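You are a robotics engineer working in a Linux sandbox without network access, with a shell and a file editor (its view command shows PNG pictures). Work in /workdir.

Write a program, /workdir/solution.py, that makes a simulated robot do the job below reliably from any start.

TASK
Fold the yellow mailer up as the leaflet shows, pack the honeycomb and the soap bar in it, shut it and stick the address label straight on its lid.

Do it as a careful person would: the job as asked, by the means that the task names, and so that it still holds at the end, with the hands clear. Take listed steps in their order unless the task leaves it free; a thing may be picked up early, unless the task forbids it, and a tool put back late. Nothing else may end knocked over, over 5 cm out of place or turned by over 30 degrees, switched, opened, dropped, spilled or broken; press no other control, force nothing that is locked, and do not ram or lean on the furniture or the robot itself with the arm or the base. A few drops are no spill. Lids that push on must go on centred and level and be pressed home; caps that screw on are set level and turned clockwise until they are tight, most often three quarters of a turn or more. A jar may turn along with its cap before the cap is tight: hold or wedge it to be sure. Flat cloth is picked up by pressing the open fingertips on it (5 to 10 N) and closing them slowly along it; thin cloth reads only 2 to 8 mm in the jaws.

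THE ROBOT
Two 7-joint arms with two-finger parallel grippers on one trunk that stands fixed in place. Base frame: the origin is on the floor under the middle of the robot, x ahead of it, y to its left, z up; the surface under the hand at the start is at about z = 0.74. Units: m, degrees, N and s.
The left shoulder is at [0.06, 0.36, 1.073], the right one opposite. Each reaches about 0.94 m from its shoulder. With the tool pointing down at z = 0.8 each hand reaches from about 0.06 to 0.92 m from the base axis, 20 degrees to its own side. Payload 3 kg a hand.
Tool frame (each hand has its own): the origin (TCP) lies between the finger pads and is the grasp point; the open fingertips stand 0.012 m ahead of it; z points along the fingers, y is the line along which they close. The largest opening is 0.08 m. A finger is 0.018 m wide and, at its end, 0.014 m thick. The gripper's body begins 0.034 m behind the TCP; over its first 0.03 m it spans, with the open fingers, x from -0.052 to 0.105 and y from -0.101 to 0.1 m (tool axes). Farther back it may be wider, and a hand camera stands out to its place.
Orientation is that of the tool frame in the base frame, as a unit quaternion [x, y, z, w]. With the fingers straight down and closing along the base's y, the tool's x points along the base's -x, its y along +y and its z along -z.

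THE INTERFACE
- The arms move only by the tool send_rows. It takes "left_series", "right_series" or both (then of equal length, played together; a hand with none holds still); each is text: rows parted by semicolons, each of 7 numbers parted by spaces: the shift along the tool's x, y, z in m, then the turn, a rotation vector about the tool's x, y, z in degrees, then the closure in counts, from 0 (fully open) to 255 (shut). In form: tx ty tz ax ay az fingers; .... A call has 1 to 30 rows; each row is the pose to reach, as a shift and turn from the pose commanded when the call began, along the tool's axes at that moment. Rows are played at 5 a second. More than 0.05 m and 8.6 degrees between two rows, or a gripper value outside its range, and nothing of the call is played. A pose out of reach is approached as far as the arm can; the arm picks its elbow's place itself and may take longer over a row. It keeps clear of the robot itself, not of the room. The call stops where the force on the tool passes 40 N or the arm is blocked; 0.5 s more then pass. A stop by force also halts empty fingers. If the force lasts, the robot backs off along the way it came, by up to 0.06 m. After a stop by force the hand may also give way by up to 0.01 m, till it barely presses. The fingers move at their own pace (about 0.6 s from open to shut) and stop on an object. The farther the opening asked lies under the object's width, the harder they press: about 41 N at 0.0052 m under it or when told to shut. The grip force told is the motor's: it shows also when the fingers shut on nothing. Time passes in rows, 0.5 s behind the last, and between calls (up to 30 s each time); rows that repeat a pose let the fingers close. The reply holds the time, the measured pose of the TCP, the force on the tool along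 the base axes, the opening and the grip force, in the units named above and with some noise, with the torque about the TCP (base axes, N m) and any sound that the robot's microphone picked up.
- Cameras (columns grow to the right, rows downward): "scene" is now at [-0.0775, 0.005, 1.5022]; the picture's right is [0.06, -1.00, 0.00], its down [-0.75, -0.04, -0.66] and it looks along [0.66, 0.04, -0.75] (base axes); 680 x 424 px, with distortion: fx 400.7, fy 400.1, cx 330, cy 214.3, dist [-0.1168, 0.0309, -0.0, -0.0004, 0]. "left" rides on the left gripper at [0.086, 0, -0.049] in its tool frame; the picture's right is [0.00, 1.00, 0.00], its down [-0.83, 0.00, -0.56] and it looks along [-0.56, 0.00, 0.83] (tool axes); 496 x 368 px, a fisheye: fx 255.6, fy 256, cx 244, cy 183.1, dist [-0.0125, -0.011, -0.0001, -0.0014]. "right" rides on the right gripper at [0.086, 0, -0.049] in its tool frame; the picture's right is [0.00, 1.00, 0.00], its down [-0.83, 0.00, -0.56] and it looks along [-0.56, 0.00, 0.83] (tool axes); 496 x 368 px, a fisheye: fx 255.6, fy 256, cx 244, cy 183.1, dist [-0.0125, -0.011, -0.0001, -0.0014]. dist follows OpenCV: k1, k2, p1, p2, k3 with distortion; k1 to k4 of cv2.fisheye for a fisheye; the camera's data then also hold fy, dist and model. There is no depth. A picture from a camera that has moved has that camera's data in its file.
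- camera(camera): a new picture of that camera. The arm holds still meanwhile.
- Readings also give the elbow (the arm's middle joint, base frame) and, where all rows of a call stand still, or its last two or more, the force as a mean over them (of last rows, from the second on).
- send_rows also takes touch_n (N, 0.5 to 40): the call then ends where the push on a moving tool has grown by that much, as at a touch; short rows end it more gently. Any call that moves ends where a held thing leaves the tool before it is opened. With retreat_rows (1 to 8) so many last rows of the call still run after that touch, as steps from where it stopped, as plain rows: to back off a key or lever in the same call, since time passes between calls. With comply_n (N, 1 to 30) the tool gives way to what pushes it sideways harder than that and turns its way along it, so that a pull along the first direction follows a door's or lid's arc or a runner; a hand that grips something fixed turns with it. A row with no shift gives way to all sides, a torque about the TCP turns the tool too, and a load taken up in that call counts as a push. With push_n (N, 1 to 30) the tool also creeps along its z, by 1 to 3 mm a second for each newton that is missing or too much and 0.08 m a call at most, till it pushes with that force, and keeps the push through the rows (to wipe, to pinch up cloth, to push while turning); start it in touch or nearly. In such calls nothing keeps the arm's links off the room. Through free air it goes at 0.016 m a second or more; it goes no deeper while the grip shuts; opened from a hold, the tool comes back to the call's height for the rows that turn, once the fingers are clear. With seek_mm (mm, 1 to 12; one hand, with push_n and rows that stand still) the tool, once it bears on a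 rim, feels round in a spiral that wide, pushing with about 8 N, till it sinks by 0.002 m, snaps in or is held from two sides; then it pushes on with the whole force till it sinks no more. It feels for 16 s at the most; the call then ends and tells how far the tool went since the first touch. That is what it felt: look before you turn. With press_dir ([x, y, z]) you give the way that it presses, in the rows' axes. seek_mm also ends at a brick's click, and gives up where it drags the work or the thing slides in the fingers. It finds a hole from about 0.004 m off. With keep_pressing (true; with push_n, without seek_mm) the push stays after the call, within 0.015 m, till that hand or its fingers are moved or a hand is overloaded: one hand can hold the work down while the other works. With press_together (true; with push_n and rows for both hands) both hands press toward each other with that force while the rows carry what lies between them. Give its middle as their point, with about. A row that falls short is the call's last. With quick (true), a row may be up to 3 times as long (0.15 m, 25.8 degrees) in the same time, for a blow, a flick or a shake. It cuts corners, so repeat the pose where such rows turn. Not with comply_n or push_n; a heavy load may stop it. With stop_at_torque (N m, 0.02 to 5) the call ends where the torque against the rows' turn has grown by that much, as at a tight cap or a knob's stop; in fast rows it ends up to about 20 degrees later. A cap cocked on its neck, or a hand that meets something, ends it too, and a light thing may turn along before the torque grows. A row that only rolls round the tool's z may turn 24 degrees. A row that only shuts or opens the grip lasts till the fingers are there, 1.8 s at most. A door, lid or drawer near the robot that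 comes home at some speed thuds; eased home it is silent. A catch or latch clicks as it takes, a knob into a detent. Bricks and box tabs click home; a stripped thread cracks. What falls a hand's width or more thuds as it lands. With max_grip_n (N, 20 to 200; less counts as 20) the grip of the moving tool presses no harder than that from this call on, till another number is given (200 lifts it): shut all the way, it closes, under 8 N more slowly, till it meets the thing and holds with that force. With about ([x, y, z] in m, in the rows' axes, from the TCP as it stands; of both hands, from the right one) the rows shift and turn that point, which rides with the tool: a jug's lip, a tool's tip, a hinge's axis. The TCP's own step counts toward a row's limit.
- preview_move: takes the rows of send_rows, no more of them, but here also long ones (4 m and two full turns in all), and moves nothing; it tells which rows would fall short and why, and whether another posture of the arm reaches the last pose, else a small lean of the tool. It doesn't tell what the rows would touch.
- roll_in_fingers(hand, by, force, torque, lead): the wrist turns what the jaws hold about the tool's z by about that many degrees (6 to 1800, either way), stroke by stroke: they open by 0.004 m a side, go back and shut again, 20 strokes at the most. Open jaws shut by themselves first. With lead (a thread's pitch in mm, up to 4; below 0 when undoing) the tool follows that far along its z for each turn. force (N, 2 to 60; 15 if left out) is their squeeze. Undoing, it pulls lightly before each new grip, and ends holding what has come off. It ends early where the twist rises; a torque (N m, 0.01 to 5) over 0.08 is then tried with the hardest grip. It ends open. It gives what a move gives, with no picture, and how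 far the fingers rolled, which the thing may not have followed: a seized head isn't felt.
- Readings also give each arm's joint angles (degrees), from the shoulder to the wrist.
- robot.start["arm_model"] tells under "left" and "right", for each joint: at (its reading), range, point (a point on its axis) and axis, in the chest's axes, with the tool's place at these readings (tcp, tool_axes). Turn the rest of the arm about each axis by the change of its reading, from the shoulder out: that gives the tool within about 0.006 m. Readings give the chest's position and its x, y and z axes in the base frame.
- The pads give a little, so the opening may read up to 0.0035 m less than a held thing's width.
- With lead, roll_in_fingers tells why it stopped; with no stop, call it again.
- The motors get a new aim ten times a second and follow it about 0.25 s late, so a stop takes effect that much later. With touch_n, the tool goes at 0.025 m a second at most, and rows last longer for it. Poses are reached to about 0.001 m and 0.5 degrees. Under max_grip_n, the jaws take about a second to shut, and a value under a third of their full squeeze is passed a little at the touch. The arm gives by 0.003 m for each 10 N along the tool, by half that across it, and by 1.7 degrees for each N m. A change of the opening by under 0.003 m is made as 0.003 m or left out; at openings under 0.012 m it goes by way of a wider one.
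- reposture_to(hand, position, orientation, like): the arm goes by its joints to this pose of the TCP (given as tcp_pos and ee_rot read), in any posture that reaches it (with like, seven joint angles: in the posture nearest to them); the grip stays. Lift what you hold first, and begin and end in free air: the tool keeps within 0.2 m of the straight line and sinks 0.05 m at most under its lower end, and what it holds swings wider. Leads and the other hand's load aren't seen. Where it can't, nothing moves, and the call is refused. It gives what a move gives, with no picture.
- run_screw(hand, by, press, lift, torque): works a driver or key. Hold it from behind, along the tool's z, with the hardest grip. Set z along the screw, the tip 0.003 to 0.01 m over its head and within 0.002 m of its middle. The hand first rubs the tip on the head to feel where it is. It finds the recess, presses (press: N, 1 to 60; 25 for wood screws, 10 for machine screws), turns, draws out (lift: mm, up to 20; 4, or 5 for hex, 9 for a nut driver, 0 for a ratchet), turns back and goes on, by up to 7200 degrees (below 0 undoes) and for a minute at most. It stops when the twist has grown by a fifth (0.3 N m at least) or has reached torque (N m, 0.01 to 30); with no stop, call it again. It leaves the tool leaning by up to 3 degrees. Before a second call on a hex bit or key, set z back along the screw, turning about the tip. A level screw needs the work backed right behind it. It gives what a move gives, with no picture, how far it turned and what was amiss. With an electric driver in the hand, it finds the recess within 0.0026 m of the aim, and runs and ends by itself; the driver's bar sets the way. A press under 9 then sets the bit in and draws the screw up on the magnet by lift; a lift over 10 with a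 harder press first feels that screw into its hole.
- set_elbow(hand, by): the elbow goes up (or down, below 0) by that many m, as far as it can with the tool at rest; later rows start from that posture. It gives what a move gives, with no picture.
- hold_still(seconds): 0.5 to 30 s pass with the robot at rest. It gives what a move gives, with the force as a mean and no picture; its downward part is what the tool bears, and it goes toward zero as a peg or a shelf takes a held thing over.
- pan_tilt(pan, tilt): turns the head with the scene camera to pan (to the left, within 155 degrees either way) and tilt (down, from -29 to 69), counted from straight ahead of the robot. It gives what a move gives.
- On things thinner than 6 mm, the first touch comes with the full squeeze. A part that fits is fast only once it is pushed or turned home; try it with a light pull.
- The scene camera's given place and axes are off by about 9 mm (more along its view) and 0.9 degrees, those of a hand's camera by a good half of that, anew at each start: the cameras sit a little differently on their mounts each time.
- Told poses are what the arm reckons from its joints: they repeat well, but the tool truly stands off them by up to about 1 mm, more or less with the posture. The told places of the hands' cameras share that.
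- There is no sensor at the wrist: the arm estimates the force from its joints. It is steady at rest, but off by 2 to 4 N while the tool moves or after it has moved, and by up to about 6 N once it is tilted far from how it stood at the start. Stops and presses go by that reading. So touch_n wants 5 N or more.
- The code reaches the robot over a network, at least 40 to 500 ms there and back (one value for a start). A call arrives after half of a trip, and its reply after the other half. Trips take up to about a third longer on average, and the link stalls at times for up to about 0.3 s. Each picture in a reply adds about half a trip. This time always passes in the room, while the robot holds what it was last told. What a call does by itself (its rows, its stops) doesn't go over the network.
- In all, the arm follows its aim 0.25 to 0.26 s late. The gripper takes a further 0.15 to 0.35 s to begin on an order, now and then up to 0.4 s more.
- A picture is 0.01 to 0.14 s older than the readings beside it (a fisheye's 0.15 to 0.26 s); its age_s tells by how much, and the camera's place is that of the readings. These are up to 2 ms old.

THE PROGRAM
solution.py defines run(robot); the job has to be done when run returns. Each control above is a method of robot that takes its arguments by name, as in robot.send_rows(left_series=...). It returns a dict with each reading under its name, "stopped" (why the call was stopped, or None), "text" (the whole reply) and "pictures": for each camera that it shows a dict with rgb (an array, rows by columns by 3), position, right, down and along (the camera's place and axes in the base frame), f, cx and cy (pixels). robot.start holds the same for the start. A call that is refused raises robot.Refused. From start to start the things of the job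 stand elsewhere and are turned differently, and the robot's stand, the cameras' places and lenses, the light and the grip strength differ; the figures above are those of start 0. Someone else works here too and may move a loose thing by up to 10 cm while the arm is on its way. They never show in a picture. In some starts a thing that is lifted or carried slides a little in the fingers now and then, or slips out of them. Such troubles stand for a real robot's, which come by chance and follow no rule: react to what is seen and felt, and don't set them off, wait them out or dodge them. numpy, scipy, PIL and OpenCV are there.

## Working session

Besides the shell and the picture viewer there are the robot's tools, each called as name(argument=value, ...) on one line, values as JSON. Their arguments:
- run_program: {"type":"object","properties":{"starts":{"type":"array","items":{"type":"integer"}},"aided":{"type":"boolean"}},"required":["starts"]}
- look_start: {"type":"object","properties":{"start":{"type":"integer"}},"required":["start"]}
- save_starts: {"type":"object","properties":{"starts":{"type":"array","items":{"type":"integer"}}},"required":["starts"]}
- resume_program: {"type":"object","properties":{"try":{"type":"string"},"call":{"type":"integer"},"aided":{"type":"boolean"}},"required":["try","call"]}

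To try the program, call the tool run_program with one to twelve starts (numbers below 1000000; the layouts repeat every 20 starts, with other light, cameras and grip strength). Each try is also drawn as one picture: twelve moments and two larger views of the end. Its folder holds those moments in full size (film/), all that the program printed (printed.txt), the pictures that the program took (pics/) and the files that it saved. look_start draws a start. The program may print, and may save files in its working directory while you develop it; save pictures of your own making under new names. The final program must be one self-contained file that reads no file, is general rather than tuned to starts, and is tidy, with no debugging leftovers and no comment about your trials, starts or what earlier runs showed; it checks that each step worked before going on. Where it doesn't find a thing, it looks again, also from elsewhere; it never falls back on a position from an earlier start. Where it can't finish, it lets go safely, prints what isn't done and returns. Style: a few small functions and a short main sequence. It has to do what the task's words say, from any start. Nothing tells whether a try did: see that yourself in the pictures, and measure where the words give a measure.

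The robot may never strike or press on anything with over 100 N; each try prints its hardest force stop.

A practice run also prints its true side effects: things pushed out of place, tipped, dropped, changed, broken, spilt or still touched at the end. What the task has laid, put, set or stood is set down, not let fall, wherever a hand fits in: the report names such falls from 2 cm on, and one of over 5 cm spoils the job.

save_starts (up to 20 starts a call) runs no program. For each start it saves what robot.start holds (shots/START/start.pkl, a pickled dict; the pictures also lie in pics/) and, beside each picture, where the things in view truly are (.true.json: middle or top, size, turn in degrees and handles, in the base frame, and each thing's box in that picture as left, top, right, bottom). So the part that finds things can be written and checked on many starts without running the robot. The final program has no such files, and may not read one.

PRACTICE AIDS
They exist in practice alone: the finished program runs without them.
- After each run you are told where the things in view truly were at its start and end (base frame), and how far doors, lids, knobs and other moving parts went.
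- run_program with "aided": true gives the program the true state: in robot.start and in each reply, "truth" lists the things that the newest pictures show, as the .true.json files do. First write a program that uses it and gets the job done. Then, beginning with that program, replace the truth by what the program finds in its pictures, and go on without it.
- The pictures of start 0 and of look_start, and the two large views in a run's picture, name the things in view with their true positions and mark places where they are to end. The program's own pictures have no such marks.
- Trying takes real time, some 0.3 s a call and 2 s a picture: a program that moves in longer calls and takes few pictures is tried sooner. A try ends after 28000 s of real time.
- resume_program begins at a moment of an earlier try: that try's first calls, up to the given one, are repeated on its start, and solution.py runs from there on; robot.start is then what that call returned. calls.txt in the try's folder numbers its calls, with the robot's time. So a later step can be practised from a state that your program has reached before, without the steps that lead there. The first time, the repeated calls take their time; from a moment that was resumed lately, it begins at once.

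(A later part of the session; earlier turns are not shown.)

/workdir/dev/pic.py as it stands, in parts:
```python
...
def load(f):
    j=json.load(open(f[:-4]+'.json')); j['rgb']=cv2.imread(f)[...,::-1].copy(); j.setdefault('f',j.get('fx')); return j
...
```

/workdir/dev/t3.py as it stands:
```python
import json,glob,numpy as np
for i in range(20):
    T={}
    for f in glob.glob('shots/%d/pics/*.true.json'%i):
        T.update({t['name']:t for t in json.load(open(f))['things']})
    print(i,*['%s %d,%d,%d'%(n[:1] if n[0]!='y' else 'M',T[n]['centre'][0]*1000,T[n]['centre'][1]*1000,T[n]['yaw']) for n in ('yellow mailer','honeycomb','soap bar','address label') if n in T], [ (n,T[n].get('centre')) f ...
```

```bash
cd /workdir && cat src/h_lid.py src/i_label.py src/m_main.py src/z_debug.py; cat dev/build.py dev/lg.sh dev/ed.py
```

```text
# ---------------------------------------------------------------- packing and shutting

TRAY = {'front': 90, 'back': 88, 'lid': -12, **{f'{side} {panel}': 90 for side in ('left', 'right') for panel in SIDE_PANELS if panel != 'wing'}}
PLACES = {'honeycomb': (-25, 22), 'soap bar': (29, 25.5)}  # u, and how low the fingertips get
HINGE = np.array([0, 62.5, 64])
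# The open hand that shuts the lid: the lid's slope, how far along it the rear fingertip lies, the jaws' slope and gap.
LID_WAY = [(112, 108, 105, 80), (95, 108, 102, 80), (75, 100, 102, 80), (50, 90, 102, 80), (50, 90, 103, 59), (46, 90, 89, 51),
           (42, 90, 78, 43.5), (36, 90, 66, 36), (28, 90, 58, 36), (21, 90, 52, 37), (20, 92, 75, 44), (17, 92, 85, 60),
           (10, 92, 90, 70), (4, 92, 90, 70), (0, 92, 90, 70), (-1.5, 92, 90, 70)]


def pack(rig, name):
    arm, (u, depth) = rig.left, PLACES[name]

    def carrier(u, v, w):
        return tip((-u, v, w), leaning(-90))
    look(rig, TRAY, ['lid'])
    rest(rig)
    good = look_for_goods(rig).get(name)
    need(good, f'the {name} is not in sight')
    good, lean = pick(rig, name, good)
    arm.go(good_grip(arm, good, name, lean, 28), carrier(-230, -20, 40), step=20)
    need_unmoved(rig, TRAY)
    arm.go(carrier(-200, -20, 88), carrier(u, -20, 88), carrier(u, 5, 88), step=20)
    arm.go(carrier(u, 5, depth + 4), touch_n=12)
    release_good(arm, carrier(u, 5, depth))
    arm.go(carrier(u, -20, 130), carrier(-200, -20, 130))


def tuck_grip(u, lean, slope=98, bend=0, press=0, gap=None):
    """Jaws on the tuck flap, which is bent forward from a lid at slope."""
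    return Pose(HINGE + u * U + (120 - press) * rising(slope) + 40 * rising(slope - bend), astride(slope - bend, lean), gap)


def hold_tuck(arm, u, lean):
    """Grips the tuck flap from above and presses the mailer on the table with it."""
    above = tuck_grip(u, lean, gap=80).moved(0, 8, 60)
    arm.go(above.moved(130, -30), above)
    arm.set_elbow()
    arm.go(tuck_grip(u, lean), step=15)
    for gap in (60, 42, 30, 17, 8):
        arm.jaws(gap, 1)
    arm.jaws(0)
    need_card(arm, 'tuck flap')
    arm.go(tuck_grip(u, lean, press=2))


def fold_wings(rig):
    lid = {'back': 89, 'lid': -7}
    look(rig, TRAY, ['lid'])
    hold_tuck(rig.left, 35, 15)
    fold_flap(rig.right, 'wing', lid, lid)
    rig.left.jaws(48)
    rig.left.go(rig.left.here.moved(0, 7, 50), rig.left.here.moved(170, -23, 50))
    hold_tuck(rig.right, 10, 10)
    fold_flap(rig.left, 'wing', lid, lid)


def lid_hand(lid, along, slope, gap):
    return tip(HINGE + along * rising(lid) + 1.5 * rising(lid + 90), astride(slope), gap, (0, -gap / 2, 12))


def shut_lid(rig):
    """The left hand presses on the rim; the right creases the tuck flap, steers it in and presses the lid down."""
    left, right = rig.arms

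    def bend_tuck(start, end):
        right.go(*[tuck_grip(10, 10, np.interp(bend, (0, 65, 120), (98, 105, 130)), bend, 1) for bend in span(start, end, 10)], step=10)
    left.go(tip((152, 0, 130), leaning(0, 40)), tip((92, 0, 72), leaning(0, 40)), step=20)
    left.set_elbow()
    need(left.feel(tip((92, 0, 52), leaning(0, 40)), 3.5), 'the rim is not under the fingertip')
    right.low_elbow = False
    bend_tuck(0, 120)
    rig.wait(6)
    bend_tuck(120, 70)
    right.jaws(33)
    right.go(right.here.moved(*45 * rising(35)))
    right.low_elbow = True
    right.go(right.here.moved(w=90), lid_hand(*LID_WAY[0]).moved(0, -10, 70))
    right.set_elbow()
    for row in LID_WAY:
        right.go(*[lid_hand(*row)] * 3, step=12 if row[3] == 80 else 4, harmless=('short by', 'left the tool'))
        need(row[0] < 8 or length(right.lag) < 5, 'the lid is caught on its way down')
    rig.wait(5)
    right.go(lid_hand(20, 92, 90, 70), step=5)
    left.go(left.here.back(60), step=15)


# ---------------------------------------------------------------- the label

ON_LID = Pose((14, 2, 65))
LABEL_POSTURE = [-20, 40, 40, 150, -90, 90, -100]


def label_grip(slope=45, gap=None, out=20):
    """Jaws on the label's near left corner, in the label's frame."""
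    return tip((-35, -16.7, 0) + out * rising(slope), turn(U, 90 - slope) @ leaning(180, 10), gap)


def stick_label(rig):
    arm, holder = rig.right, rig.left
    look(rig, {**TRAY, 'lid': 91, 'tuck': 90, 'left wing': 90, 'right wing': 90})
    rest(rig)
    label, lid = look_for_label(rig), rig.box * ON_LID

    def go(frame, *poses, **options):
        arm.go(*[arm.local(frame * pose) for pose in poses], **options)
    need(arm.swing_to(arm.local(label * label_grip().moved(0, -30, 130)), LABEL_POSTURE), 'the label is out of reach')
    label, share = find_label(rig.view(arm.name, label.p, 170, LABEL_HEIGHT))
    go(label, label_grip(gap=26).moved(0, -33, -14), label_grip().moved(0, -20, -14), step=20)
    go(label, label_grip().moved(0, -3, -14), label_grip(), step=6)
    arm.jaws(0, 5)
    go(label, *map(label_grip, span(45, 90, 5)), *[label_grip(90).moved(w=8)] * 2, step=4)
    need(arm.lag[2] > -3, 'the label does not come off its feeder')
    go(label, label_grip(80).moved(0, 10, 40), label_grip(80).moved(0, 30, 110), step=15)
    go(lid, label_grip(80).moved(0, 56, 110), label_grip(80).moved(0, 56, 75), step=20)
    go(lid, *[label_grip(45 + angle * 35 / 81).moved(*66.7 * (V + rising(angle))) for angle in span(86, 0, 5)], step=6)
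    holder.go(*[holder.local(lid * tip(spot, leaning(120, 35), 0)) for spot in ((-155, 83, 80), (-5, 33, 60), (-5, 33, 12))], step=25)
    holder.feel(holder.here.moved(w=-22), 3.5)
    arm.jaws(12)
    go(lid, label_grip(out=45), step=3)
    go(lid, label_grip().moved(0, -60, 100))
    rest(rig, arm)
    for u, v in ((0, 0), (-35, 0), (-35, -35), (0, -35), (35, -35), (35, 0), (35, 35), (0, 35), (-35, 35)):
        spot = holder.at(lid, tip((-u, v, 0), leaning()))
        holder.go(holder.here.moved(w=20), spot.moved(w=20), spot.moved(w=5), step=15)
        holder.go(*[spot.moved(w=-3)] * 2, step=2)
    rest(rig)


# ---------------------------------------------------------------- the job

def steps():
    return [('find the things', survey),
            ('make room', lambda rig: persist(rig, park_goods)),
            ('lift the front wall', take_front_wall),
            ('fold the front and back walls', fold_walls),
            ('prop the walls', prop_walls),
            ('fold the left ears', left_ears),
            ('close the left side', close_left_side),
            ('fold the right ear', right_ears),
            ('close the right side', close_right_side),
            ('pack the honeycomb', lambda rig: persist(rig, pack, 'honeycomb')),
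            ('pack the soap bar', lambda rig: persist(rig, pack, 'soap bar')),
            ('fold the wings', fold_wings),
            ('shut the lid', shut_lid),
            ('stick the label on', stick_label)]


def run(robot):
    rig, todo = Rig(robot), steps()
    try:
        while todo:
            todo[0][1](rig)
            todo.pop(0)
    except (Trouble, robot.Refused) as trouble:
        print(f'Stopped: {trouble}. Not done:', ', '.join(name for name, _ in todo))
        let_go(rig)


# ---------------------------------------------------------------- dev only
import pickle, base64, sys, traceback, time
SHORT={'front wall':'F','back wall':'B','left front ear':'lfe','right front ear':'rfe','left back ear':'lbe','right back ear':'rbe','left outer wall':'Lo','left wall top':'Lt','left inner wall':'Li','right outer wall':'Ro','right wall top':'Rt','right inner wall':'Ri','lid':'lid','left lid wing':'lw','right lid wing':'rw','tuck flap':'tuck'}
D={'rig':None,'n':0,'log':None,'prev':{}}
def log(*a):
    if D['log'] is None: D['log']=open('log.txt','w')
    print(*a,file=D['log'],flush=True)
def ints(x,k=0): return ','.join('%.*f'%(k,v) for v in x)
def where():
    skip={'call','where','send','go','jaws','wait','picture','view','run','_run','persist','step','<listcomp>','<dictcomp>','feel','wrapped','set_elbow','play','rise'}
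    return '<'.join(['%s:%d'%(f.name,f.lineno) for f in traceback.extract_stack()[::-1] if f.name not in skip|{'<lambda>','swing_to','slide','press_rim'} and 'solution' in f.filename][:1])
class Spy:
    def __init__(s,r):
        s._r=r; s.start=dict(r.start); s.Refused=r.Refused
        s.start.setdefault('arm_model',{'left':{'point':[[.06,.36,0]]},'right':{'point':[[.06,-.36,0]]}})
    def __getattr__(s,name):
        def call(**kw):
            flush(); D['n']+=1
            try: r=getattr(s._r,name)(**kw)
            except s._r.Refused as e: log(D['n'],name,where(),'REFUSED',e); raise
            D['pending']=(D['n'],name,where(),r)
            if name!='send_rows': flush()
            return r
        return call
def flush():
    if not D.get('pending'): return
    n,name,wh,r=D.pop('pending'); rig=D['rig']; s='%d %s %s'%(n,{'send_rows':'','hold_still':'wait'}.get(name,name),wh)
    if 'left_tcp_pos' in r and name!='hold_still':
        keep=rig.reply; rig.reply=r
        for a in rig.arms:
            q=a.reading('joint angles'); lim=np.minimum(q-[-164,-99,-164,6,-164,-33,-209],[164,99,164,174,164,179,119]-q)
            if name=='send_rows' and not r['stopped'] and np.abs(a.lag-D['prev'].get(a,0)).max()>1.6: s+=' %slag(%s)'%(a.name[0],ints(a.lag)); D['prev'][a]=a.lag
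            if lim.min()<4 or q[5]<8: s+=' %sq(%s)'%(a.name[0],ints(q))
            if abs(a.opening-D['prev'].get(a.name,0))>1.5: s+=' %so=%.1f'%(a.name[0],a.opening); D['prev'][a.name]=a.opening
        rig.reply=keep
    T={t['name']:t for t in r.get('truth',[])}; D.setdefault('T',{}).update(T); D['now']=T
    for k,v in SHORT.items():
        t=T.get('yellow mailer '+k)
        if t and abs(t['now']-D['prev'].get(v,0))>1.9: s+=' %s=%.0f'%(v,t['now']); D['prev'][v]=t['now']
    m=T.get('yellow mailer')
    if m:
        e=np.r_[rig.box.inverse().points(np.array(m['centre'])*1000),wrap(m['yaw']-rig.box.yaw),m['tilt']]
        if np.abs(e-D['prev'].get('e',0)).max()>1.5: s+=' box(%s)'%ints(e); D['prev']['e']=e
    for k in ('honeycomb','soap bar','address label','label feeder'):
        t=T.get(k)
        if t:
            c=np.r_[np.array(t['centre'])*1000,t['yaw'],t['tilt']]
            if np.abs(c-D['prev'].setdefault(k,c)).max()>2.5:
                D['prev'][k]=c; B=on_table(m['centre'][0]*1000,m['centre'][1]*1000,m['yaw']) if m else rig.box
                s+=' %s(%s)'%(k[:5],ints([*B.inverse().points(c[:3]),wrap(c[3]-B.yaw),c[4]]))
    ex=[l for l in r.get('text','').split('\n') if l and not l.startswith(('t:','left_','right_','chest','head','left joints allow','right joints allow','stops so far','picture'))]
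    if ex and name not in('camera','preview_move'): s+=' ! '+' / '.join(ex)[:260]
    log(s)
def wrap_fn(owner,name,after):
    f=getattr(owner,name) if owner else globals()[name]
    def wrapped(*a,**k):
        try: r=f(*a,**k)
        except Trouble as e:
            flush()
            if not getattr(e,'seen',0): e.seen=1; log('TROUBLE',e,where())
            raise
        after(r,*a); return r
    setattr(owner,name,wrapped) if owner else globals().update({name:wrapped})
wrap_fn(Rig,'__init__',lambda r,rig,robot:(D.update(rig=rig),restore(rig)))
wrap_fn(Rig,'send',lambda r,*a:flush())
wrap_fn(None,'need',lambda *a:None)
def err(name,P):
    t=D.get('T',{}).get(name)
    return '' if not t else 'err %s %.1f'%(ints(P.p[:2]-np.array(t['centre'][:2])*1000,1),wrap(P.yaw-t['yaw'],180))
wrap_fn(None,'sight',lambda r,rig,cams,*a:log('  sight',len(cams),ints([*r[0].p[:2],r[0].yaw],1),err('yellow mailer',r[0]),ints(r[1]),'share %.2f'%D['share']))
wrap_fn(None,'locate',lambda r,*a:D.update(share=r[1]))
wrap_fn(None,'find_good',lambda r,v,name,*a:log('  good',name,r and (ints([*r[0].p[:2],r[0].yaw]),err(name,r[0]),round(r[1],2))))
wrap_fn(None,'find_label',lambda r,*a:log('  label',ints([*r[0].p[:2],r[0].yaw]),err('address label',r[0]),round(r[1],2)))
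wrap_fn(None,'measure_table',lambda r,rig:log('  table',rig.edge,rig.left_end,round(rig.feeder_side)))
def plain(x):
    if isinstance(x,Pose): return ('P',x.p.tolist(),x.R.tolist(),None if x.gap is None else float(x.gap))
    if isinstance(x,dict): return {k:plain(v) for k,v in x.items()}
    return x.tolist() if hasattr(x,'tolist') else x
def unplain(x):
    if isinstance(x,tuple) and x[:1]==('P',): return Pose(x[1],np.array(x[2]),x[3])
    return {k:unplain(v) for k,v in x.items()} if isinstance(x,dict) else x
def dump(rig): return plain({'rig':{k:v for k,v in vars(rig).items() if k not in('robot','reply','arms','left','right')},'aims':{a.name:a.aim for a in rig.arms}})
def restore(rig):
    if STATE:
        D['n'],s=min(((n,unplain(s)) for n,s in STATE),key=lambda x:sum(a.aim.distance(x[1]['aims'][a.name]) for a in rig.arms)); vars(rig).update(s['rig'])
        for a in rig.arms: a.low_elbow=True
        for a in rig.arms: a.aim=s['aims'][a.name]
_steps=steps
def steps():
    def mk(i,f):
        def step(rig):
            log('STEP',i,D['n'],'t%.0f'%rig.reply['t'],'real%.0f'%(time.time()-T0)); open('states.txt','a').write(repr((i,D['n'],dump(rig)))+'\n')
            if i>LAST: raise SystemExit
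            try: f(rig)
            except Trouble as e:
                print('step',i,'call',D['n'],e)
                if HALT: raise SystemExit
                raise
        return step
    return [(n,mk(i,f)) for i,(n,f) in enumerate(_steps()+[('end',lambda rig:None)]) if i>=FIRST]
_run=run; T0=time.time()
def run(robot):
    try: _run(Spy(robot))
    except SystemExit: pass
"""build.py [final] | [last=N] [run=NNN_startK first=I] [halt=0] [extra=file]"""
import sys,glob
A=dict(a.split('=') for a in sys.argv[1:] if '=' in a)
s=''.join(open(f).read() for f in sorted(glob.glob('/workdir/src/[a-m]_*.py')))
if 'final' not in sys.argv:
    first,call,state=0,0,None
    if 'run' in A:
        first=int(A['first']); state=[]
        for d in [glob.glob('/workdir/runs/'+r)[0] for r in A['run'].split(',')]:
            x=[x for x in map(eval,open(d+'/states.txt')) if x[0]==first][0]; print(d,'call',x[1]); state.append(x[1:])
    if 'extra' in A: s+='\n\n'+open(A['extra']).read()
    s+='\nFIRST,LAST,CALL,HALT,STATE=%r\n'%((first,int(A.get('last',99)),call,int(A.get('halt',1)),state),)+open('/workdir/src/z_debug.py').read()
open('/workdir/solution.py','w').write(s); compile(s,'solution.py','exec')
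#!/bin/bash
# lg.sh RUN [from call] [to call]: informative lines of a log
awk -v a=${2:-0} -v b=${3:-99999} '{ if ($1 ~ /^[0-9]+$/) n=$1; if (n>=a && n<=b) print }' /workdir/runs/$1*/log.txt | sed -E 's/<[a-z_:0-9<>]*//; s/ set_elbow/ e/; s/ \(the readings.*//; s/; the commanded.*//; s/out of reach, approached as far as the arm can/OOR/' | { [ -n "$NOQ" ] && sed -E 's/ [lr]q\([^)]*\)//g' || cat; } | grep -Ev '^[0-9]+ +(wait|camera|e)? *[a-z_:<0-9]* *$' | cut -c1-${W:-170}
def sub(f,old,new):
    p='/workdir/src/'+f+'.py'; s=open(p).read(); assert s.count(old)==1,(f,s.count(old),old[:60]); open(p,'w').write(s.replace(old,new))
def fn(f,name,new):
    """replace a top-level function (or a method if new is indented)"""
    import re
    p='/workdir/src/'+f+'.py'; s=open(p).read(); ind='    ' if new.startswith('    ') else ''
    m=re.search(r'^%sdef %s\(.*?\n(?=\n+%s[^ \n]|\n+[^ \n]|\n*\Z)'%(ind,name,ind),s,re.S|re.M); assert m,name
    t=s[:m.start()]+new.strip('\n')+'\n'+s[m.end():] if new.strip() else s[:m.start()]+s[m.end():].lstrip('\n')
    open(p,'w').write(t)
```

```bash
cd /workdir && ls runs | tail -12; NOQ=1 dev/lg.sh 076_start0 120 400; echo; NOQ=1 dev/lg.sh 076_start1 160 400; cat dev/clear.py; cat dev/g20.py; python3 dev/t3.py
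```

```text
073_start14
073_start17
073_start3
074_start0
074_start1
074_start3
075_start0
075_start1
075_start3
076_start0
076_start1
076_start3
120  take_front_wall:793 ro=32.1 box(-2,30,73,-0,41)
121  take_front_wall:793 ro=20.2 lid=32 box(-2,32,76,-0,42)
122  take_front_wall:793 ro=10.3 box(-2,33,78,-0,44)
123  take_front_wall:794 ro=2.7 F=11
124  take_front_wall:796 llag(-0,1,1) box(-1,34,79,-0,42)
125  take_front_wall:797 F=51 B=6 box(-1,-7,12,-0,8)
STEP 3 125 t190 real221
128  fold_walls:807 box(-1,-5,10,0,6)
129  fold_walls:807 F=53
130  fold_walls:807 box(-0,-3,8,0,5)
132  fold_walls:807 B=4 box(-1,-2,6,0,4)
133  fold_walls:807 F=55 box(-1,0,5,0,3)
135  fold_walls:807 B=2 box(-1,2,3,0,2)
136  fold_walls:807 F=58
137  fold_walls:807 box(-1,4,2,0,0)
139  fold_walls:807 rlag(0,3,2)
140  fold_walls:807 rlag(0,2,4)
141  fold_walls:809 rlag(1,4,-0)
143  fold_walls:811 lid=6
144  fold_walls:812 llag(-0,1,6) lid=0
145  swing:805 llag(0,5,6) rlag(0,4,4) F=1 B=102 box(-2,83,62,0,102)
146  fold_walls:814 llag(-0,1,1) lid=6
147  swing:805 rlag(2,5,3) F=-21 B=135 box(-0,107,45,0,135)
149  swing:805 rlag(0,4,0) F=44 B=64 box(-1,12,28,0,25)
150  swing:805 F=58 box(-1,6,2,0,0)
152  fold_walls:819 F=104
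153  fold_walls:819 rlag(2,6,0) F=112
155  fold_walls:821 F=69
156 e fold_walls:821 box(-1,3,2,0,0)
157  fold_walls:821 rlag(1,4,-1) F=62
158  fold_walls:823 ro=32.8
  sight 3 563.8,203.3,-90.4 err -0.2,-0.7 -0.4 67,6 share 0.93
STEP 4 167 t274 real396
168  grip_front_wall:860 lo=35.9 box(-1,0,1,0,0)
171  grip_front_wall:863 lo=2.7
172  fold_flap:852 ro=0.0
173  fold_flap:854 F=64 B=74 rbe=58 box(-1,1,4,0,1)
175  fold_flap:854 B=71 rbe=83
177  fold_flap:854 B=65 rbe=104 box(-2,2,2,0,0)
178  fold_flap:854 F=62 B=54 rbe=131
180  fold_flap:856 B=64 rbe=76
189  prop_walls:879 ro=76.9 F=83
191  prop_walls:879 F=90
193  prop_walls:881 rlag(1,3,2) B=66
194  prop_walls:882 rlag(1,6,3) B=92 rbe=70 box(-4,3,2,1,0)
195  prop_walls:883 ro=3.2 F=92 rfe=-4 rbe=72
196  prop_walls:885 lo=33.0 B=90
197  prop_walls:886 lid=8
STEP 5 197 t339 real556
198  fold_flap:852 lo=0.0
200  fold_flap:854 llag(2,1,1) F=94 rfe=-2 lbe=62 rbe=76 Ro=2 lw=33 box(-2,5,5,-1,2)
201 e fold_flap:854 lw=36
202  fold_flap:854 lbe=84 rbe=80 lw=65 box(-1,8,5,-2,2)
203 e fold_flap:854 rfe=0
204  fold_flap:854 llag(-1,-1,1) lbe=101 rbe=85 lw=81 box(-0,11,6,-4,2)
206  fold_flap:854 rlag(1,9,5) B=86 rfe=2 lbe=122 rbe=93 lw=95 box(3,16,6,-6,2)
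208  fold_flap:856 llag(-1,1,2) rlag(2,6,4) rfe=6 lbe=71 lw=55 box(3,12,4,-5,2)
209 e fold_flap:856 rbe=91
212  left_ears:891 rlag(0,5,3) F=90 rfe=-0 rbe=76 box(-4,3,4,0,2)
214  fold_flap:852 B=76
216  fold_flap:854 lfe=150
217 e fold_flap:854 lfe=147 box(-4,1,3,0,1)
219  fold_flap:856 lfe=86
221  left_ears:893 rlag(0,3,5) F=92 box(-4,2,5,0,2)
STEP 6 221 t392 real701
226  lift_side:912 rlag(0,4,2) rbe=74 Rt=7 Ri=2 box(-0,1,32,1,12)
228  lift_side:913 Lo=7 Lt=3 Li=3
230  lift_side:916 rlag(1,4,5) lfe=88 rfe=-2 lbe=78 Lo=56 Lt=8 Li=7 Rt=1 box(-3,3,3,1,1)
232 e lift_side:916 Lt=6
233  lift_side:916 lbe=88 Lo=84 Li=4 lw=77
236  lift_side:918 lbe=73 Lo=45 Lt=1 Li=1
238  close_side:940 lo=59.4
244  close_side:941 lbe=94 Lo=90 Lt=44 Li=13 lw=68
246  close_side:943 llag(1,2,5) lo=55.2 lfe=96 lbe=98 Lt=60 Li=22 lw=101
248  close_side:943 lo=46.4 lfe=105 lbe=96 Lt=50 Li=66 lw=112
249 e close_side:943 lfe=96
250  close_side:943 lo=33.6 lfe=90 lbe=89 Lt=36 Li=103 ! stopped in row 7 (left hand): the held thing left the tool
251  close_side:943 Li=108
252  close_side:943 llag(-0,0,6) lo=24.8 rlag(2,4,3) B=78 rbe=71 Lt=41 Li=115
253  close_side:943 lo=13.9 Lt=50 Li=122
254  close_side:946 lo=12.0
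255  close_side:947 llag(1,0,5) lo=8.8 B=81 Lt=57
257  close_side:948 llag(1,0,8)
258  close_side:948 box(-2,3,1,0,0)
259  close_side:949 llag(2,-0,10) lo=19.9 Lt=53 Li=118
260  close_side:952 llag(1,-0,1) Lt=56 Li=116
262  close_side:946 llag(1,-0,3)
264  close_side:946 llag(1,-0,6) Lt=58 Li=113
265  close_side:947 lo=8.8 Lt=62 Li=118
267  close_side:948 llag(1,0,8)
268  close_side:949 lo=20.2 Lt=58 Li=114
269  close_side:952 llag(0,-0,0) Lt=62 Li=109
271  close_side:946 llag(0,-0,3)
273  close_side:946 llag(-0,-0,5)
274  close_side:947 lo=9.0 Lt=66 Li=114
276  close_side:948 llag(1,0,8)
278  close_side:949 llag(1,-0,10) lo=20.2 Lt=63 Li=110
279  close_side:952 llag(0,-0,0) Lt=65 Li=106
TROUBLE the tabs of the side wall do not click home close_side:953

160  take_front_wall:793 ro=48.2 B=39 lid=6 box(0,23,51,-0,45)
161  take_front_wall:793 ro=32.6 B=43 box(0,25,51,-0,48)
162  take_front_wall:793 ro=19.7 F=4 B=37 lid=12 box(0,27,61,-0,49)
163  take_front_wall:793 rlag(-1,2,2) ro=9.8 box(0,29,63,-0,50)
164  take_front_wall:794 ro=2.9 lid=14 box(0,30,65,-0,52)
165  take_front_wall:796 llag(0,0,0) F=7 B=34 box(0,34,68,-0,47)
167  take_front_wall:797 F=52 B=15 box(1,-2,8,-0,6)
STEP 3 167 t260 real338
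170  fold_walls:807 F=54 box(0,0,6,0,4)
172  fold_walls:807 box(0,2,4,0,3)
173  fold_walls:807 F=57
174  fold_walls:807 box(0,4,3,0,1)
176  fold_walls:807 box(0,5,1,0,0)
177  fold_walls:809 box(1,3,3,0,1)
179  fold_walls:811 lid=4
180  fold_walls:811 B=4 lid=1
181  fold_walls:812 llag(-0,0,6) B=2
182  swing:805 rlag(-0,1,4) F=1 B=102 box(1,79,62,0,102)
183  fold_walls:814 llag(-0,0,0)
185  swing:805 rlag(-0,3,4) F=-19 B=134 box(1,104,46,0,134)
187  swing:805 F=43 B=64 box(0,11,29,0,26)
188  swing:805 rlag(-2,2,2) F=57 box(0,6,3,0,1)
190  fold_walls:819 F=104 box(0,3,2,0,0)
191  fold_walls:819 F=110 lid=3
193  fold_walls:821 F=70
194  fold_walls:821 F=62
196  fold_walls:823 ro=32.9
  sight 3 613.0,104.4,-90.8 err 0.0,1.4 -0.8 65,5 share 0.92
STEP 4 205 t346 real513
206  grip_front_wall:860 lo=36.0 box(1,0,1,1,0)
209  grip_front_wall:863 lo=2.9
210  fold_flap:852 ro=0.0
211  fold_flap:854 F=67 B=77 rbe=61 box(1,-1,6,-0,4)
213  fold_flap:854 B=74 rbe=88
214 e fold_flap:854 box(1,-1,4,-0,2)
215  fold_flap:854 F=63 B=69 rbe=109 box(1,0,2,-0,0)
217  fold_flap:854 B=59 rbe=136
219  fold_flap:856 B=62 rbe=80
228  prop_walls:879 ro=76.8 F=83
230  prop_walls:879 F=90
233  prop_walls:882 rlag(-2,2,5) B=91
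234  prop_walls:883 ro=3.8
235  prop_walls:885 lo=33.1 F=93
STEP 5 236 t413 real664
237  fold_flap:852 lo=0.0
239  fold_flap:854 lbe=62
241  fold_flap:854 lbe=87
243  fold_flap:854 lbe=111
245  fold_flap:854 rlag(-3,4,6) lbe=146 rbe=83 lid=-2 box(1,3,3,0,1)
247  fold_flap:856 lbe=86
251  left_ears:891 F=89 rbe=80 box(1,1,2,0,0)
252  fold_flap:852 B=76
254  fold_flap:854 lfe=144
257  fold_flap:856 lfe=86
259  left_ears:893 F=92
STEP 6 259 t468 real786
262  lift_side:912 rlag(-2,2,4) rbe=75 Ro=2 Rt=4 box(5,-2,25,1,9)
264  lift_side:913 F=90 Lo=17 Lt=8 Li=7 Rt=1 box(9,-3,12,1,6)
266  lift_side:916 rlag(-2,3,8) rbe=81 Lo=4 Lt=-1 Li=-0 box(2,2,3,0,1)
272  lift_side:918 B=72
274  close_side:940 lo=60.0
284  close_side:943 lo=54.0
286  close_side:943 lo=50.2
288  close_side:943 lo=32.2
289  close_side:943 lo=21.8
290  close_side:943 lo=10.3
299  close_side:947 llag(-1,0,2) lo=2.9 lfe=90
301  close_side:949 lo=19.9 lfe=86
313  close_side:947 lo=2.9 lfe=90
315  close_side:949 lo=19.9 lfe=86
327  close_side:947 lo=2.9 lfe=90
329  close_side:949 lo=19.9 lfe=86
TROUBLE the tabs of the side wall do not click home close_side:953
"""clearance of the hand model to card and table, own (right-hand) frame"""
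import glob,numpy as np
_g={}; exec(open('/workdir/dev/geo.py').read(),_g)
for f in sorted(glob.glob('/workdir/src/[a-m]_*.py')): exec(open(f).read())
from scipy.spatial import cKDTree
CL={n:_g['poly'](np.array(p[3],float)) for n,p in PANELS.items()}
def cardpts(folds,F=Pose()):
    P=panel_poses(folds); return {n:(F*P[n]).points(c) for n,c in CL.items()}
def handcloud(pose,gap=None): return {k:pose.points(v) for k,v in _g['handpts']((pose.gap or 0) if gap is None else gap).items()}
def clear(tag,pose,folds,F=Pose(),lim=8,other=None,gap=None):
    H=handcloud(pose,gap); s=''
    C=cardpts(folds,F)
    for k,v in H.items():
        if v[:,2].min()<lim: s+=' %s/table %.0f'%(k,v[:,2].min())
        t=cKDTree(v)
        for n,c in C.items():
            g=t.query(c,distance_upper_bound=40)[0].min()-1.5
            if g<lim: s+=' %s/%s %.0f'%(k,n.replace('right ','r.').replace('left ','l.'),g)
    if other is not None:
        O=handcloud(other.mirrored(-1)); s+=' | %.0f %s-%s'%min((cKDTree(a).query(b)[0].min(),k,m) for k,a in H.items() for m,b in O.items())
    print(tag,s)
exec(open('/workdir/dev/clear.py').read())
def fing(flap,angle,u,v,toward,lean,folds):
    panel, axes = panel_poses({**folds, f'right {flap}': angle})[f'right {flap}'], leaning(toward, lean)
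    outward = -panel.R[:, 2]
    return tip(panel.points((u, v, 0)) + outward * (np.abs(outward @ axes[:, :2]) @ (9, 14)), axes, 0)
for row,B in (((-14,139,95,0,39),65),((-14,139,101,0,42),65),((0,139,101,0,42),65),((25,139,99,0,42),72),((60,133,97,-15,35),75),((90,131,101,-42,26),71),((115,125,105,-62,20),64),((135,120,107,-72,20),56),((150,118,108,-72,20),50),((155,122,110,-72,20),48)):
    f={'back':B,'lid':6,'front':63,'right back ear':row[0]}
    clear(str(row),fing('back ear',*row,f),f,other=wall_grip(55,44,63,25))
0 M 515,30,-97 h 651,300,115 s 652,439,99 a 500,-268,-104 []
1 M 741,43,73 h 585,310,-69 s 689,407,11 a 682,-403,-54 []
2 M 698,131,135 h 689,368,147 s 819,354,134 a 599,-350,-78 [('label feeder', [0.631, -0.343, 0.777])]
3 M 463,6,155 h 333,350,-176 s 503,334,92 a 457,-348,-68 [('label feeder', [0.488, -0.335, 0.777])]
4 M 387,111,-99 h 476,368,85 s 551,244,-99 a 507,-296,-73 [('label feeder', [0.538, -0.286, 0.777])]
5 M 534,-58,-136 h 755,262,-26 s 651,218,66 a 639,-449,-69 [('label feeder', [0.67, -0.437, 0.777])]
6 M 392,85,-111 h 376,402,-145 s 630,426,-105 a 326,-258,-63 []
7 M 574,-31,-53 h 418,189,9 s 430,292,153 a 557,-382,-109 [('label feeder', [0.588, -0.393, 0.777])]
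8 M 436,30,4 h 359,374,87 s 613,251,-25 a 349,-254,-120 [('label feeder', [0.378, -0.271, 0.777])]
9 M 506,64,-55 h 423,467,50 s 630,487,77 a 436,-268,-119 [('label feeder', [0.465, -0.284, 0.777])]
10 M 437,51,-116 h 453,411,119 s 674,251,-31 a 512,-283,-69 [('label feeder', [0.543, -0.271, 0.777])]
11 M 507,92,-42 h 316,401,178 s 449,346,-120 a 332,-375,-108 []
12 M 579,99,-150 h 410,276,-122 s 628,353,44 a 474,-296,-65 [('label feeder', [0.504, -0.282, 0.777])]
13 M 736,-34,78 h 812,340,-55 s 553,220,-135 a 493,-393,-73 [('label feeder', [0.524, -0.383, 0.777])]
14 M 630,47,92 h 510,216,-154 s 847,173,-131 a 473,-295,-98 [('label feeder', [0.506, -0.299, 0.777])]
15 M 547,21,46 h 574,313,70 s 447,342,77 a 531,-333,-59 [('label feeder', [0.56, -0.316, 0.777])]
16 M 399,-82,-111 h 327,207,-165 s 456,338,55 a 454,-393,-84 [('label feeder', [0.487, -0.389, 0.777])]
17 M 504,-29,38 h 569,301,-143 s 764,279,89 a 499,-347,-58 [('label feeder', [0.527, -0.329, 0.777])]
18 M 451,48,-178 h 433,370,-77 s 575,395,-177 a 498,-377,-100 []
19 M 478,-92,5 h 428,278,30 s 546,263,-146 a 481,-283,-129 [('label feeder', [0.507, -0.304, 0.777])]
```

View /workdir/start0/pics/000_scene.png

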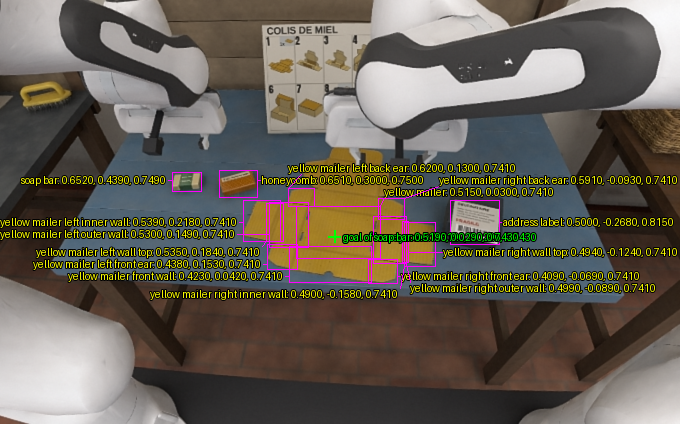

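```bash
cd /workdir && python3 - <<'E'
import json,glob
for s in (0,3,6,8,11,16,1,13):
    T=json.load(open(glob.glob(f'shots/{s}/pics/*scene.true.json')[0]))
    T=T if isinstance(T,list) else T.get('things',T)
    print(s,[ (t['name'],t.get('centre'),t.get('size'),t.get('yaw'),t.get('tilt')) for t in T if 'mailer' not in t['name'] and t['name'] not in('honeycomb','soap bar','address label','label feeder')])
E
grep -h "table" runs/07[456]*/log.txt; cat dev/pic.py | head -40; cat dev/kin.py | head -60; nproc
```

```text
0 []
3 []
6 []
8 []
11 []
16 []
1 []
13 []
43 wait measure_table:572<survey:585 box(-0,1,1,1,0)
44 camera measure_table:572<survey:585
45 wait measure_table:574<survey:585
46 camera measure_table:574<survey:585
47 wait look_for_label:608<measure_table:576
48 camera look_for_label:608<measure_table:576
  table 371 694 -197
41 wait measure_table:572<survey:585 box(-1,0,1,1,0)
42 camera measure_table:572<survey:585
43 wait measure_table:574<survey:585
44 camera measure_table:574<survey:585
45 wait look_for_label:608<measure_table:576
46 camera look_for_label:608<measure_table:576
  table 520 595 -297
42 wait measure_table:572<survey:585 box(-0,-0,1,-0,0)
43 camera measure_table:572<survey:585
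44 wait measure_table:574<survey:585
45 camera measure_table:574<survey:585
46 wait look_for_label:608<measure_table:576
47 camera look_for_label:608<measure_table:576
  table 222 641 -256
41 wait measure_table:572<survey:585 box(0,1,1,1,0)
42 camera measure_table:572<survey:585
43 wait measure_table:574<survey:585
44 camera measure_table:574<survey:585
45 wait look_for_label:608<measure_table:576
46 camera look_for_label:608<measure_table:576
  table 371 694 -196
41 wait measure_table:572<survey:585 box(-0,0,1,1,0)
42 camera measure_table:572<survey:585
43 wait measure_table:574<survey:585
44 camera measure_table:574<survey:585
45 wait look_for_label:608<measure_table:576
46 camera look_for_label:608<measure_table:576
  table 519 595 -296
42 wait measure_table:572<survey:585 box(-0,-0,1,-0,0)
43 camera measure_table:572<survey:585
44 wait measure_table:574<survey:585
45 camera measure_table:574<survey:585
46 wait look_for_label:608<measure_table:576
47 camera look_for_label:608<measure_table:576
  table 222 642 -256
41 wait measure_table:577 box(-0,1,1,1,0)
42 camera measure_table:577
43 wait measure_table:579
44 camera measure_table:579
  table 371 694 -197
41 wait measure_table:577 box(-1,0,1,1,0)
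42 camera measure_table:577
43 wait measure_table:579
44 camera measure_table:579
  table 520 595 -296
42 wait measure_table:577 box(0,-1,1,-0,0)
43 camera measure_table:577
44 wait measure_table:579
45 camera measure_table:579
  table 222 641 -257
__name__='x'; exec(open('/workdir/dev/t1.py').read())
def load(f):
    j=json.load(open(f[:-4]+'.json')); j['rgb']=cv2.imread(f)[...,::-1].copy(); j.setdefault('f',j.get('fx')); return j
def state(run,i=-1):
    def un(x):
        if isinstance(x,tuple) and x[:1]==('P',): return Pose(x[1],np.array(x[2]),x[3])
        return {k:un(v) for k,v in x.items()} if isinstance(x,dict) else x
    return un([eval(l) for l in open(glob.glob('/workdir/runs/%s*/states.txt'%run)[0])][i][2])['rig']
def pics(run,cam='*'): return sorted(glob.glob('/workdir/runs/%s*/pics/*_%s.png'%(run,cam)))
exec(open('/workdir/dev/geo.py').read()); exec(open('/workdir/dev/lib2.py').read()); exec(open('/workdir/dev/lib3.py').read())
LO=np.array([r[0] for r in AM['left']['range']]); HI=np.array([r[1] for r in AM['left']['range']])
def rodr(a,t):
    K=np.array([[0,-a[2],a[1]],[a[2],0,-a[0]],[-a[1],a[0],0]]); return np.eye(3)+np.sin(t)*K+(1-np.cos(t))*K@K
ARR={h:[np.array(AM[h][k],float) for k in ('at','point','axis','tcp','tool_axes')] for h in AM if h in('left','right')}
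def fk(h,q):
    at_,P,A,tcp,TA=ARR[h]; R=np.eye(3); t=np.zeros(3); T=[]
    for i in range(7):
        ax=R@A[i]; ax=ax/np.linalg.norm(ax); pt=R@P[i]+t; Q=rodr(ax,np.radians(q[i]-at_[i])); R=Q@R; t=Q@(t-pt)+pt; T.append((pt+CH,ax))
    return R@tcp+t+CH,R@TA.T,T
def step_to(h,q,p,R,sw=None,n=30):
    q=np.array(q,float)
    for _ in range(n):
        a,A,T=fk(h,q); e=np.r_[p-a,Rot.from_matrix(R@A.T).as_rotvec()*0.3]
        J=np.array([np.r_[np.cross(ax,a-pt),ax*0.3] for pt,ax in T]).T
        if sw is not None:
            s0=swivel(h,T); g=[(swivel(h,fk(h,q+d*0.1)[2])-s0)/0.1 for d in np.eye(7)]
            J=np.vstack([J,np.array(g)*0.1]); e=np.r_[e,np.radians(sw-s0)*0.1]
        if np.linalg.norm(e)<2e-4: break
        d=np.degrees(J.T@np.linalg.solve(J@J.T+1e-5*np.eye(len(e)),e)); q=np.clip(q+d*min(1,20/np.abs(d).max()),LO,HI)
    return q,np.linalg.norm(e[:6])*1000
def track(h,q,path):
    out=[]; a,A,_=fk(h,q)
    for w in path:
        p,R=w[:2]; rv=Rot.from_matrix(R@A.T).as_rotvec(); n=int(max(np.linalg.norm(p-a)/0.015,np.linalg.norm(rv)/0.08))+1
        for i in range(1,n+1):
            q,e=step_to(h,q,a+(p-a)*i/n,Rot.from_rotvec(rv*i/n).as_matrix()@A,n=8); out.append(np.r_[q,e])
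        a,A=p,R
    return np.array(out)
def seed(h,p,R,sw):
    best=None
    for q0 in ([-30,50,60,125,-50,60,-50],[-100,54,106,140,-54,72,-55],[0,0,0,130,0,60,-90],[0,0,0,130,0,60,40]):
        q,e=step_to(h,q0,p,R,sw,60); e+=abs(swivel(h,fk(h,q)[2])-sw)+(50 if q[5]<0 else 0)
        if best is None or e<best[1]: best=(q,e)
        if e<2: break
    return best
def study(name,h,path,sws=(-20,0,20,40,60,75,90)):
    s='%-14s'%name
    for sw in sws:
        q,e=seed(h,*path[0][:2],sw)
        if e>5: s+=' | %3d: ---------- '%sw; continue
        Q=track(h,q,path); m=np.minimum(Q[:,:7]-LO,HI-Q[:,:7]).min(0); m[5]=99
        s+=' | %3d: %3.0f j%d%3.0f%s>%3.0f'%(sw,Q[:,5].min(),m.argmin()+1,m.min(),'!' if Q[:,7].max()>2 else ' ',swivel(h,fk(h,Q[-1,:7])[2]))
    print(s)
2
```

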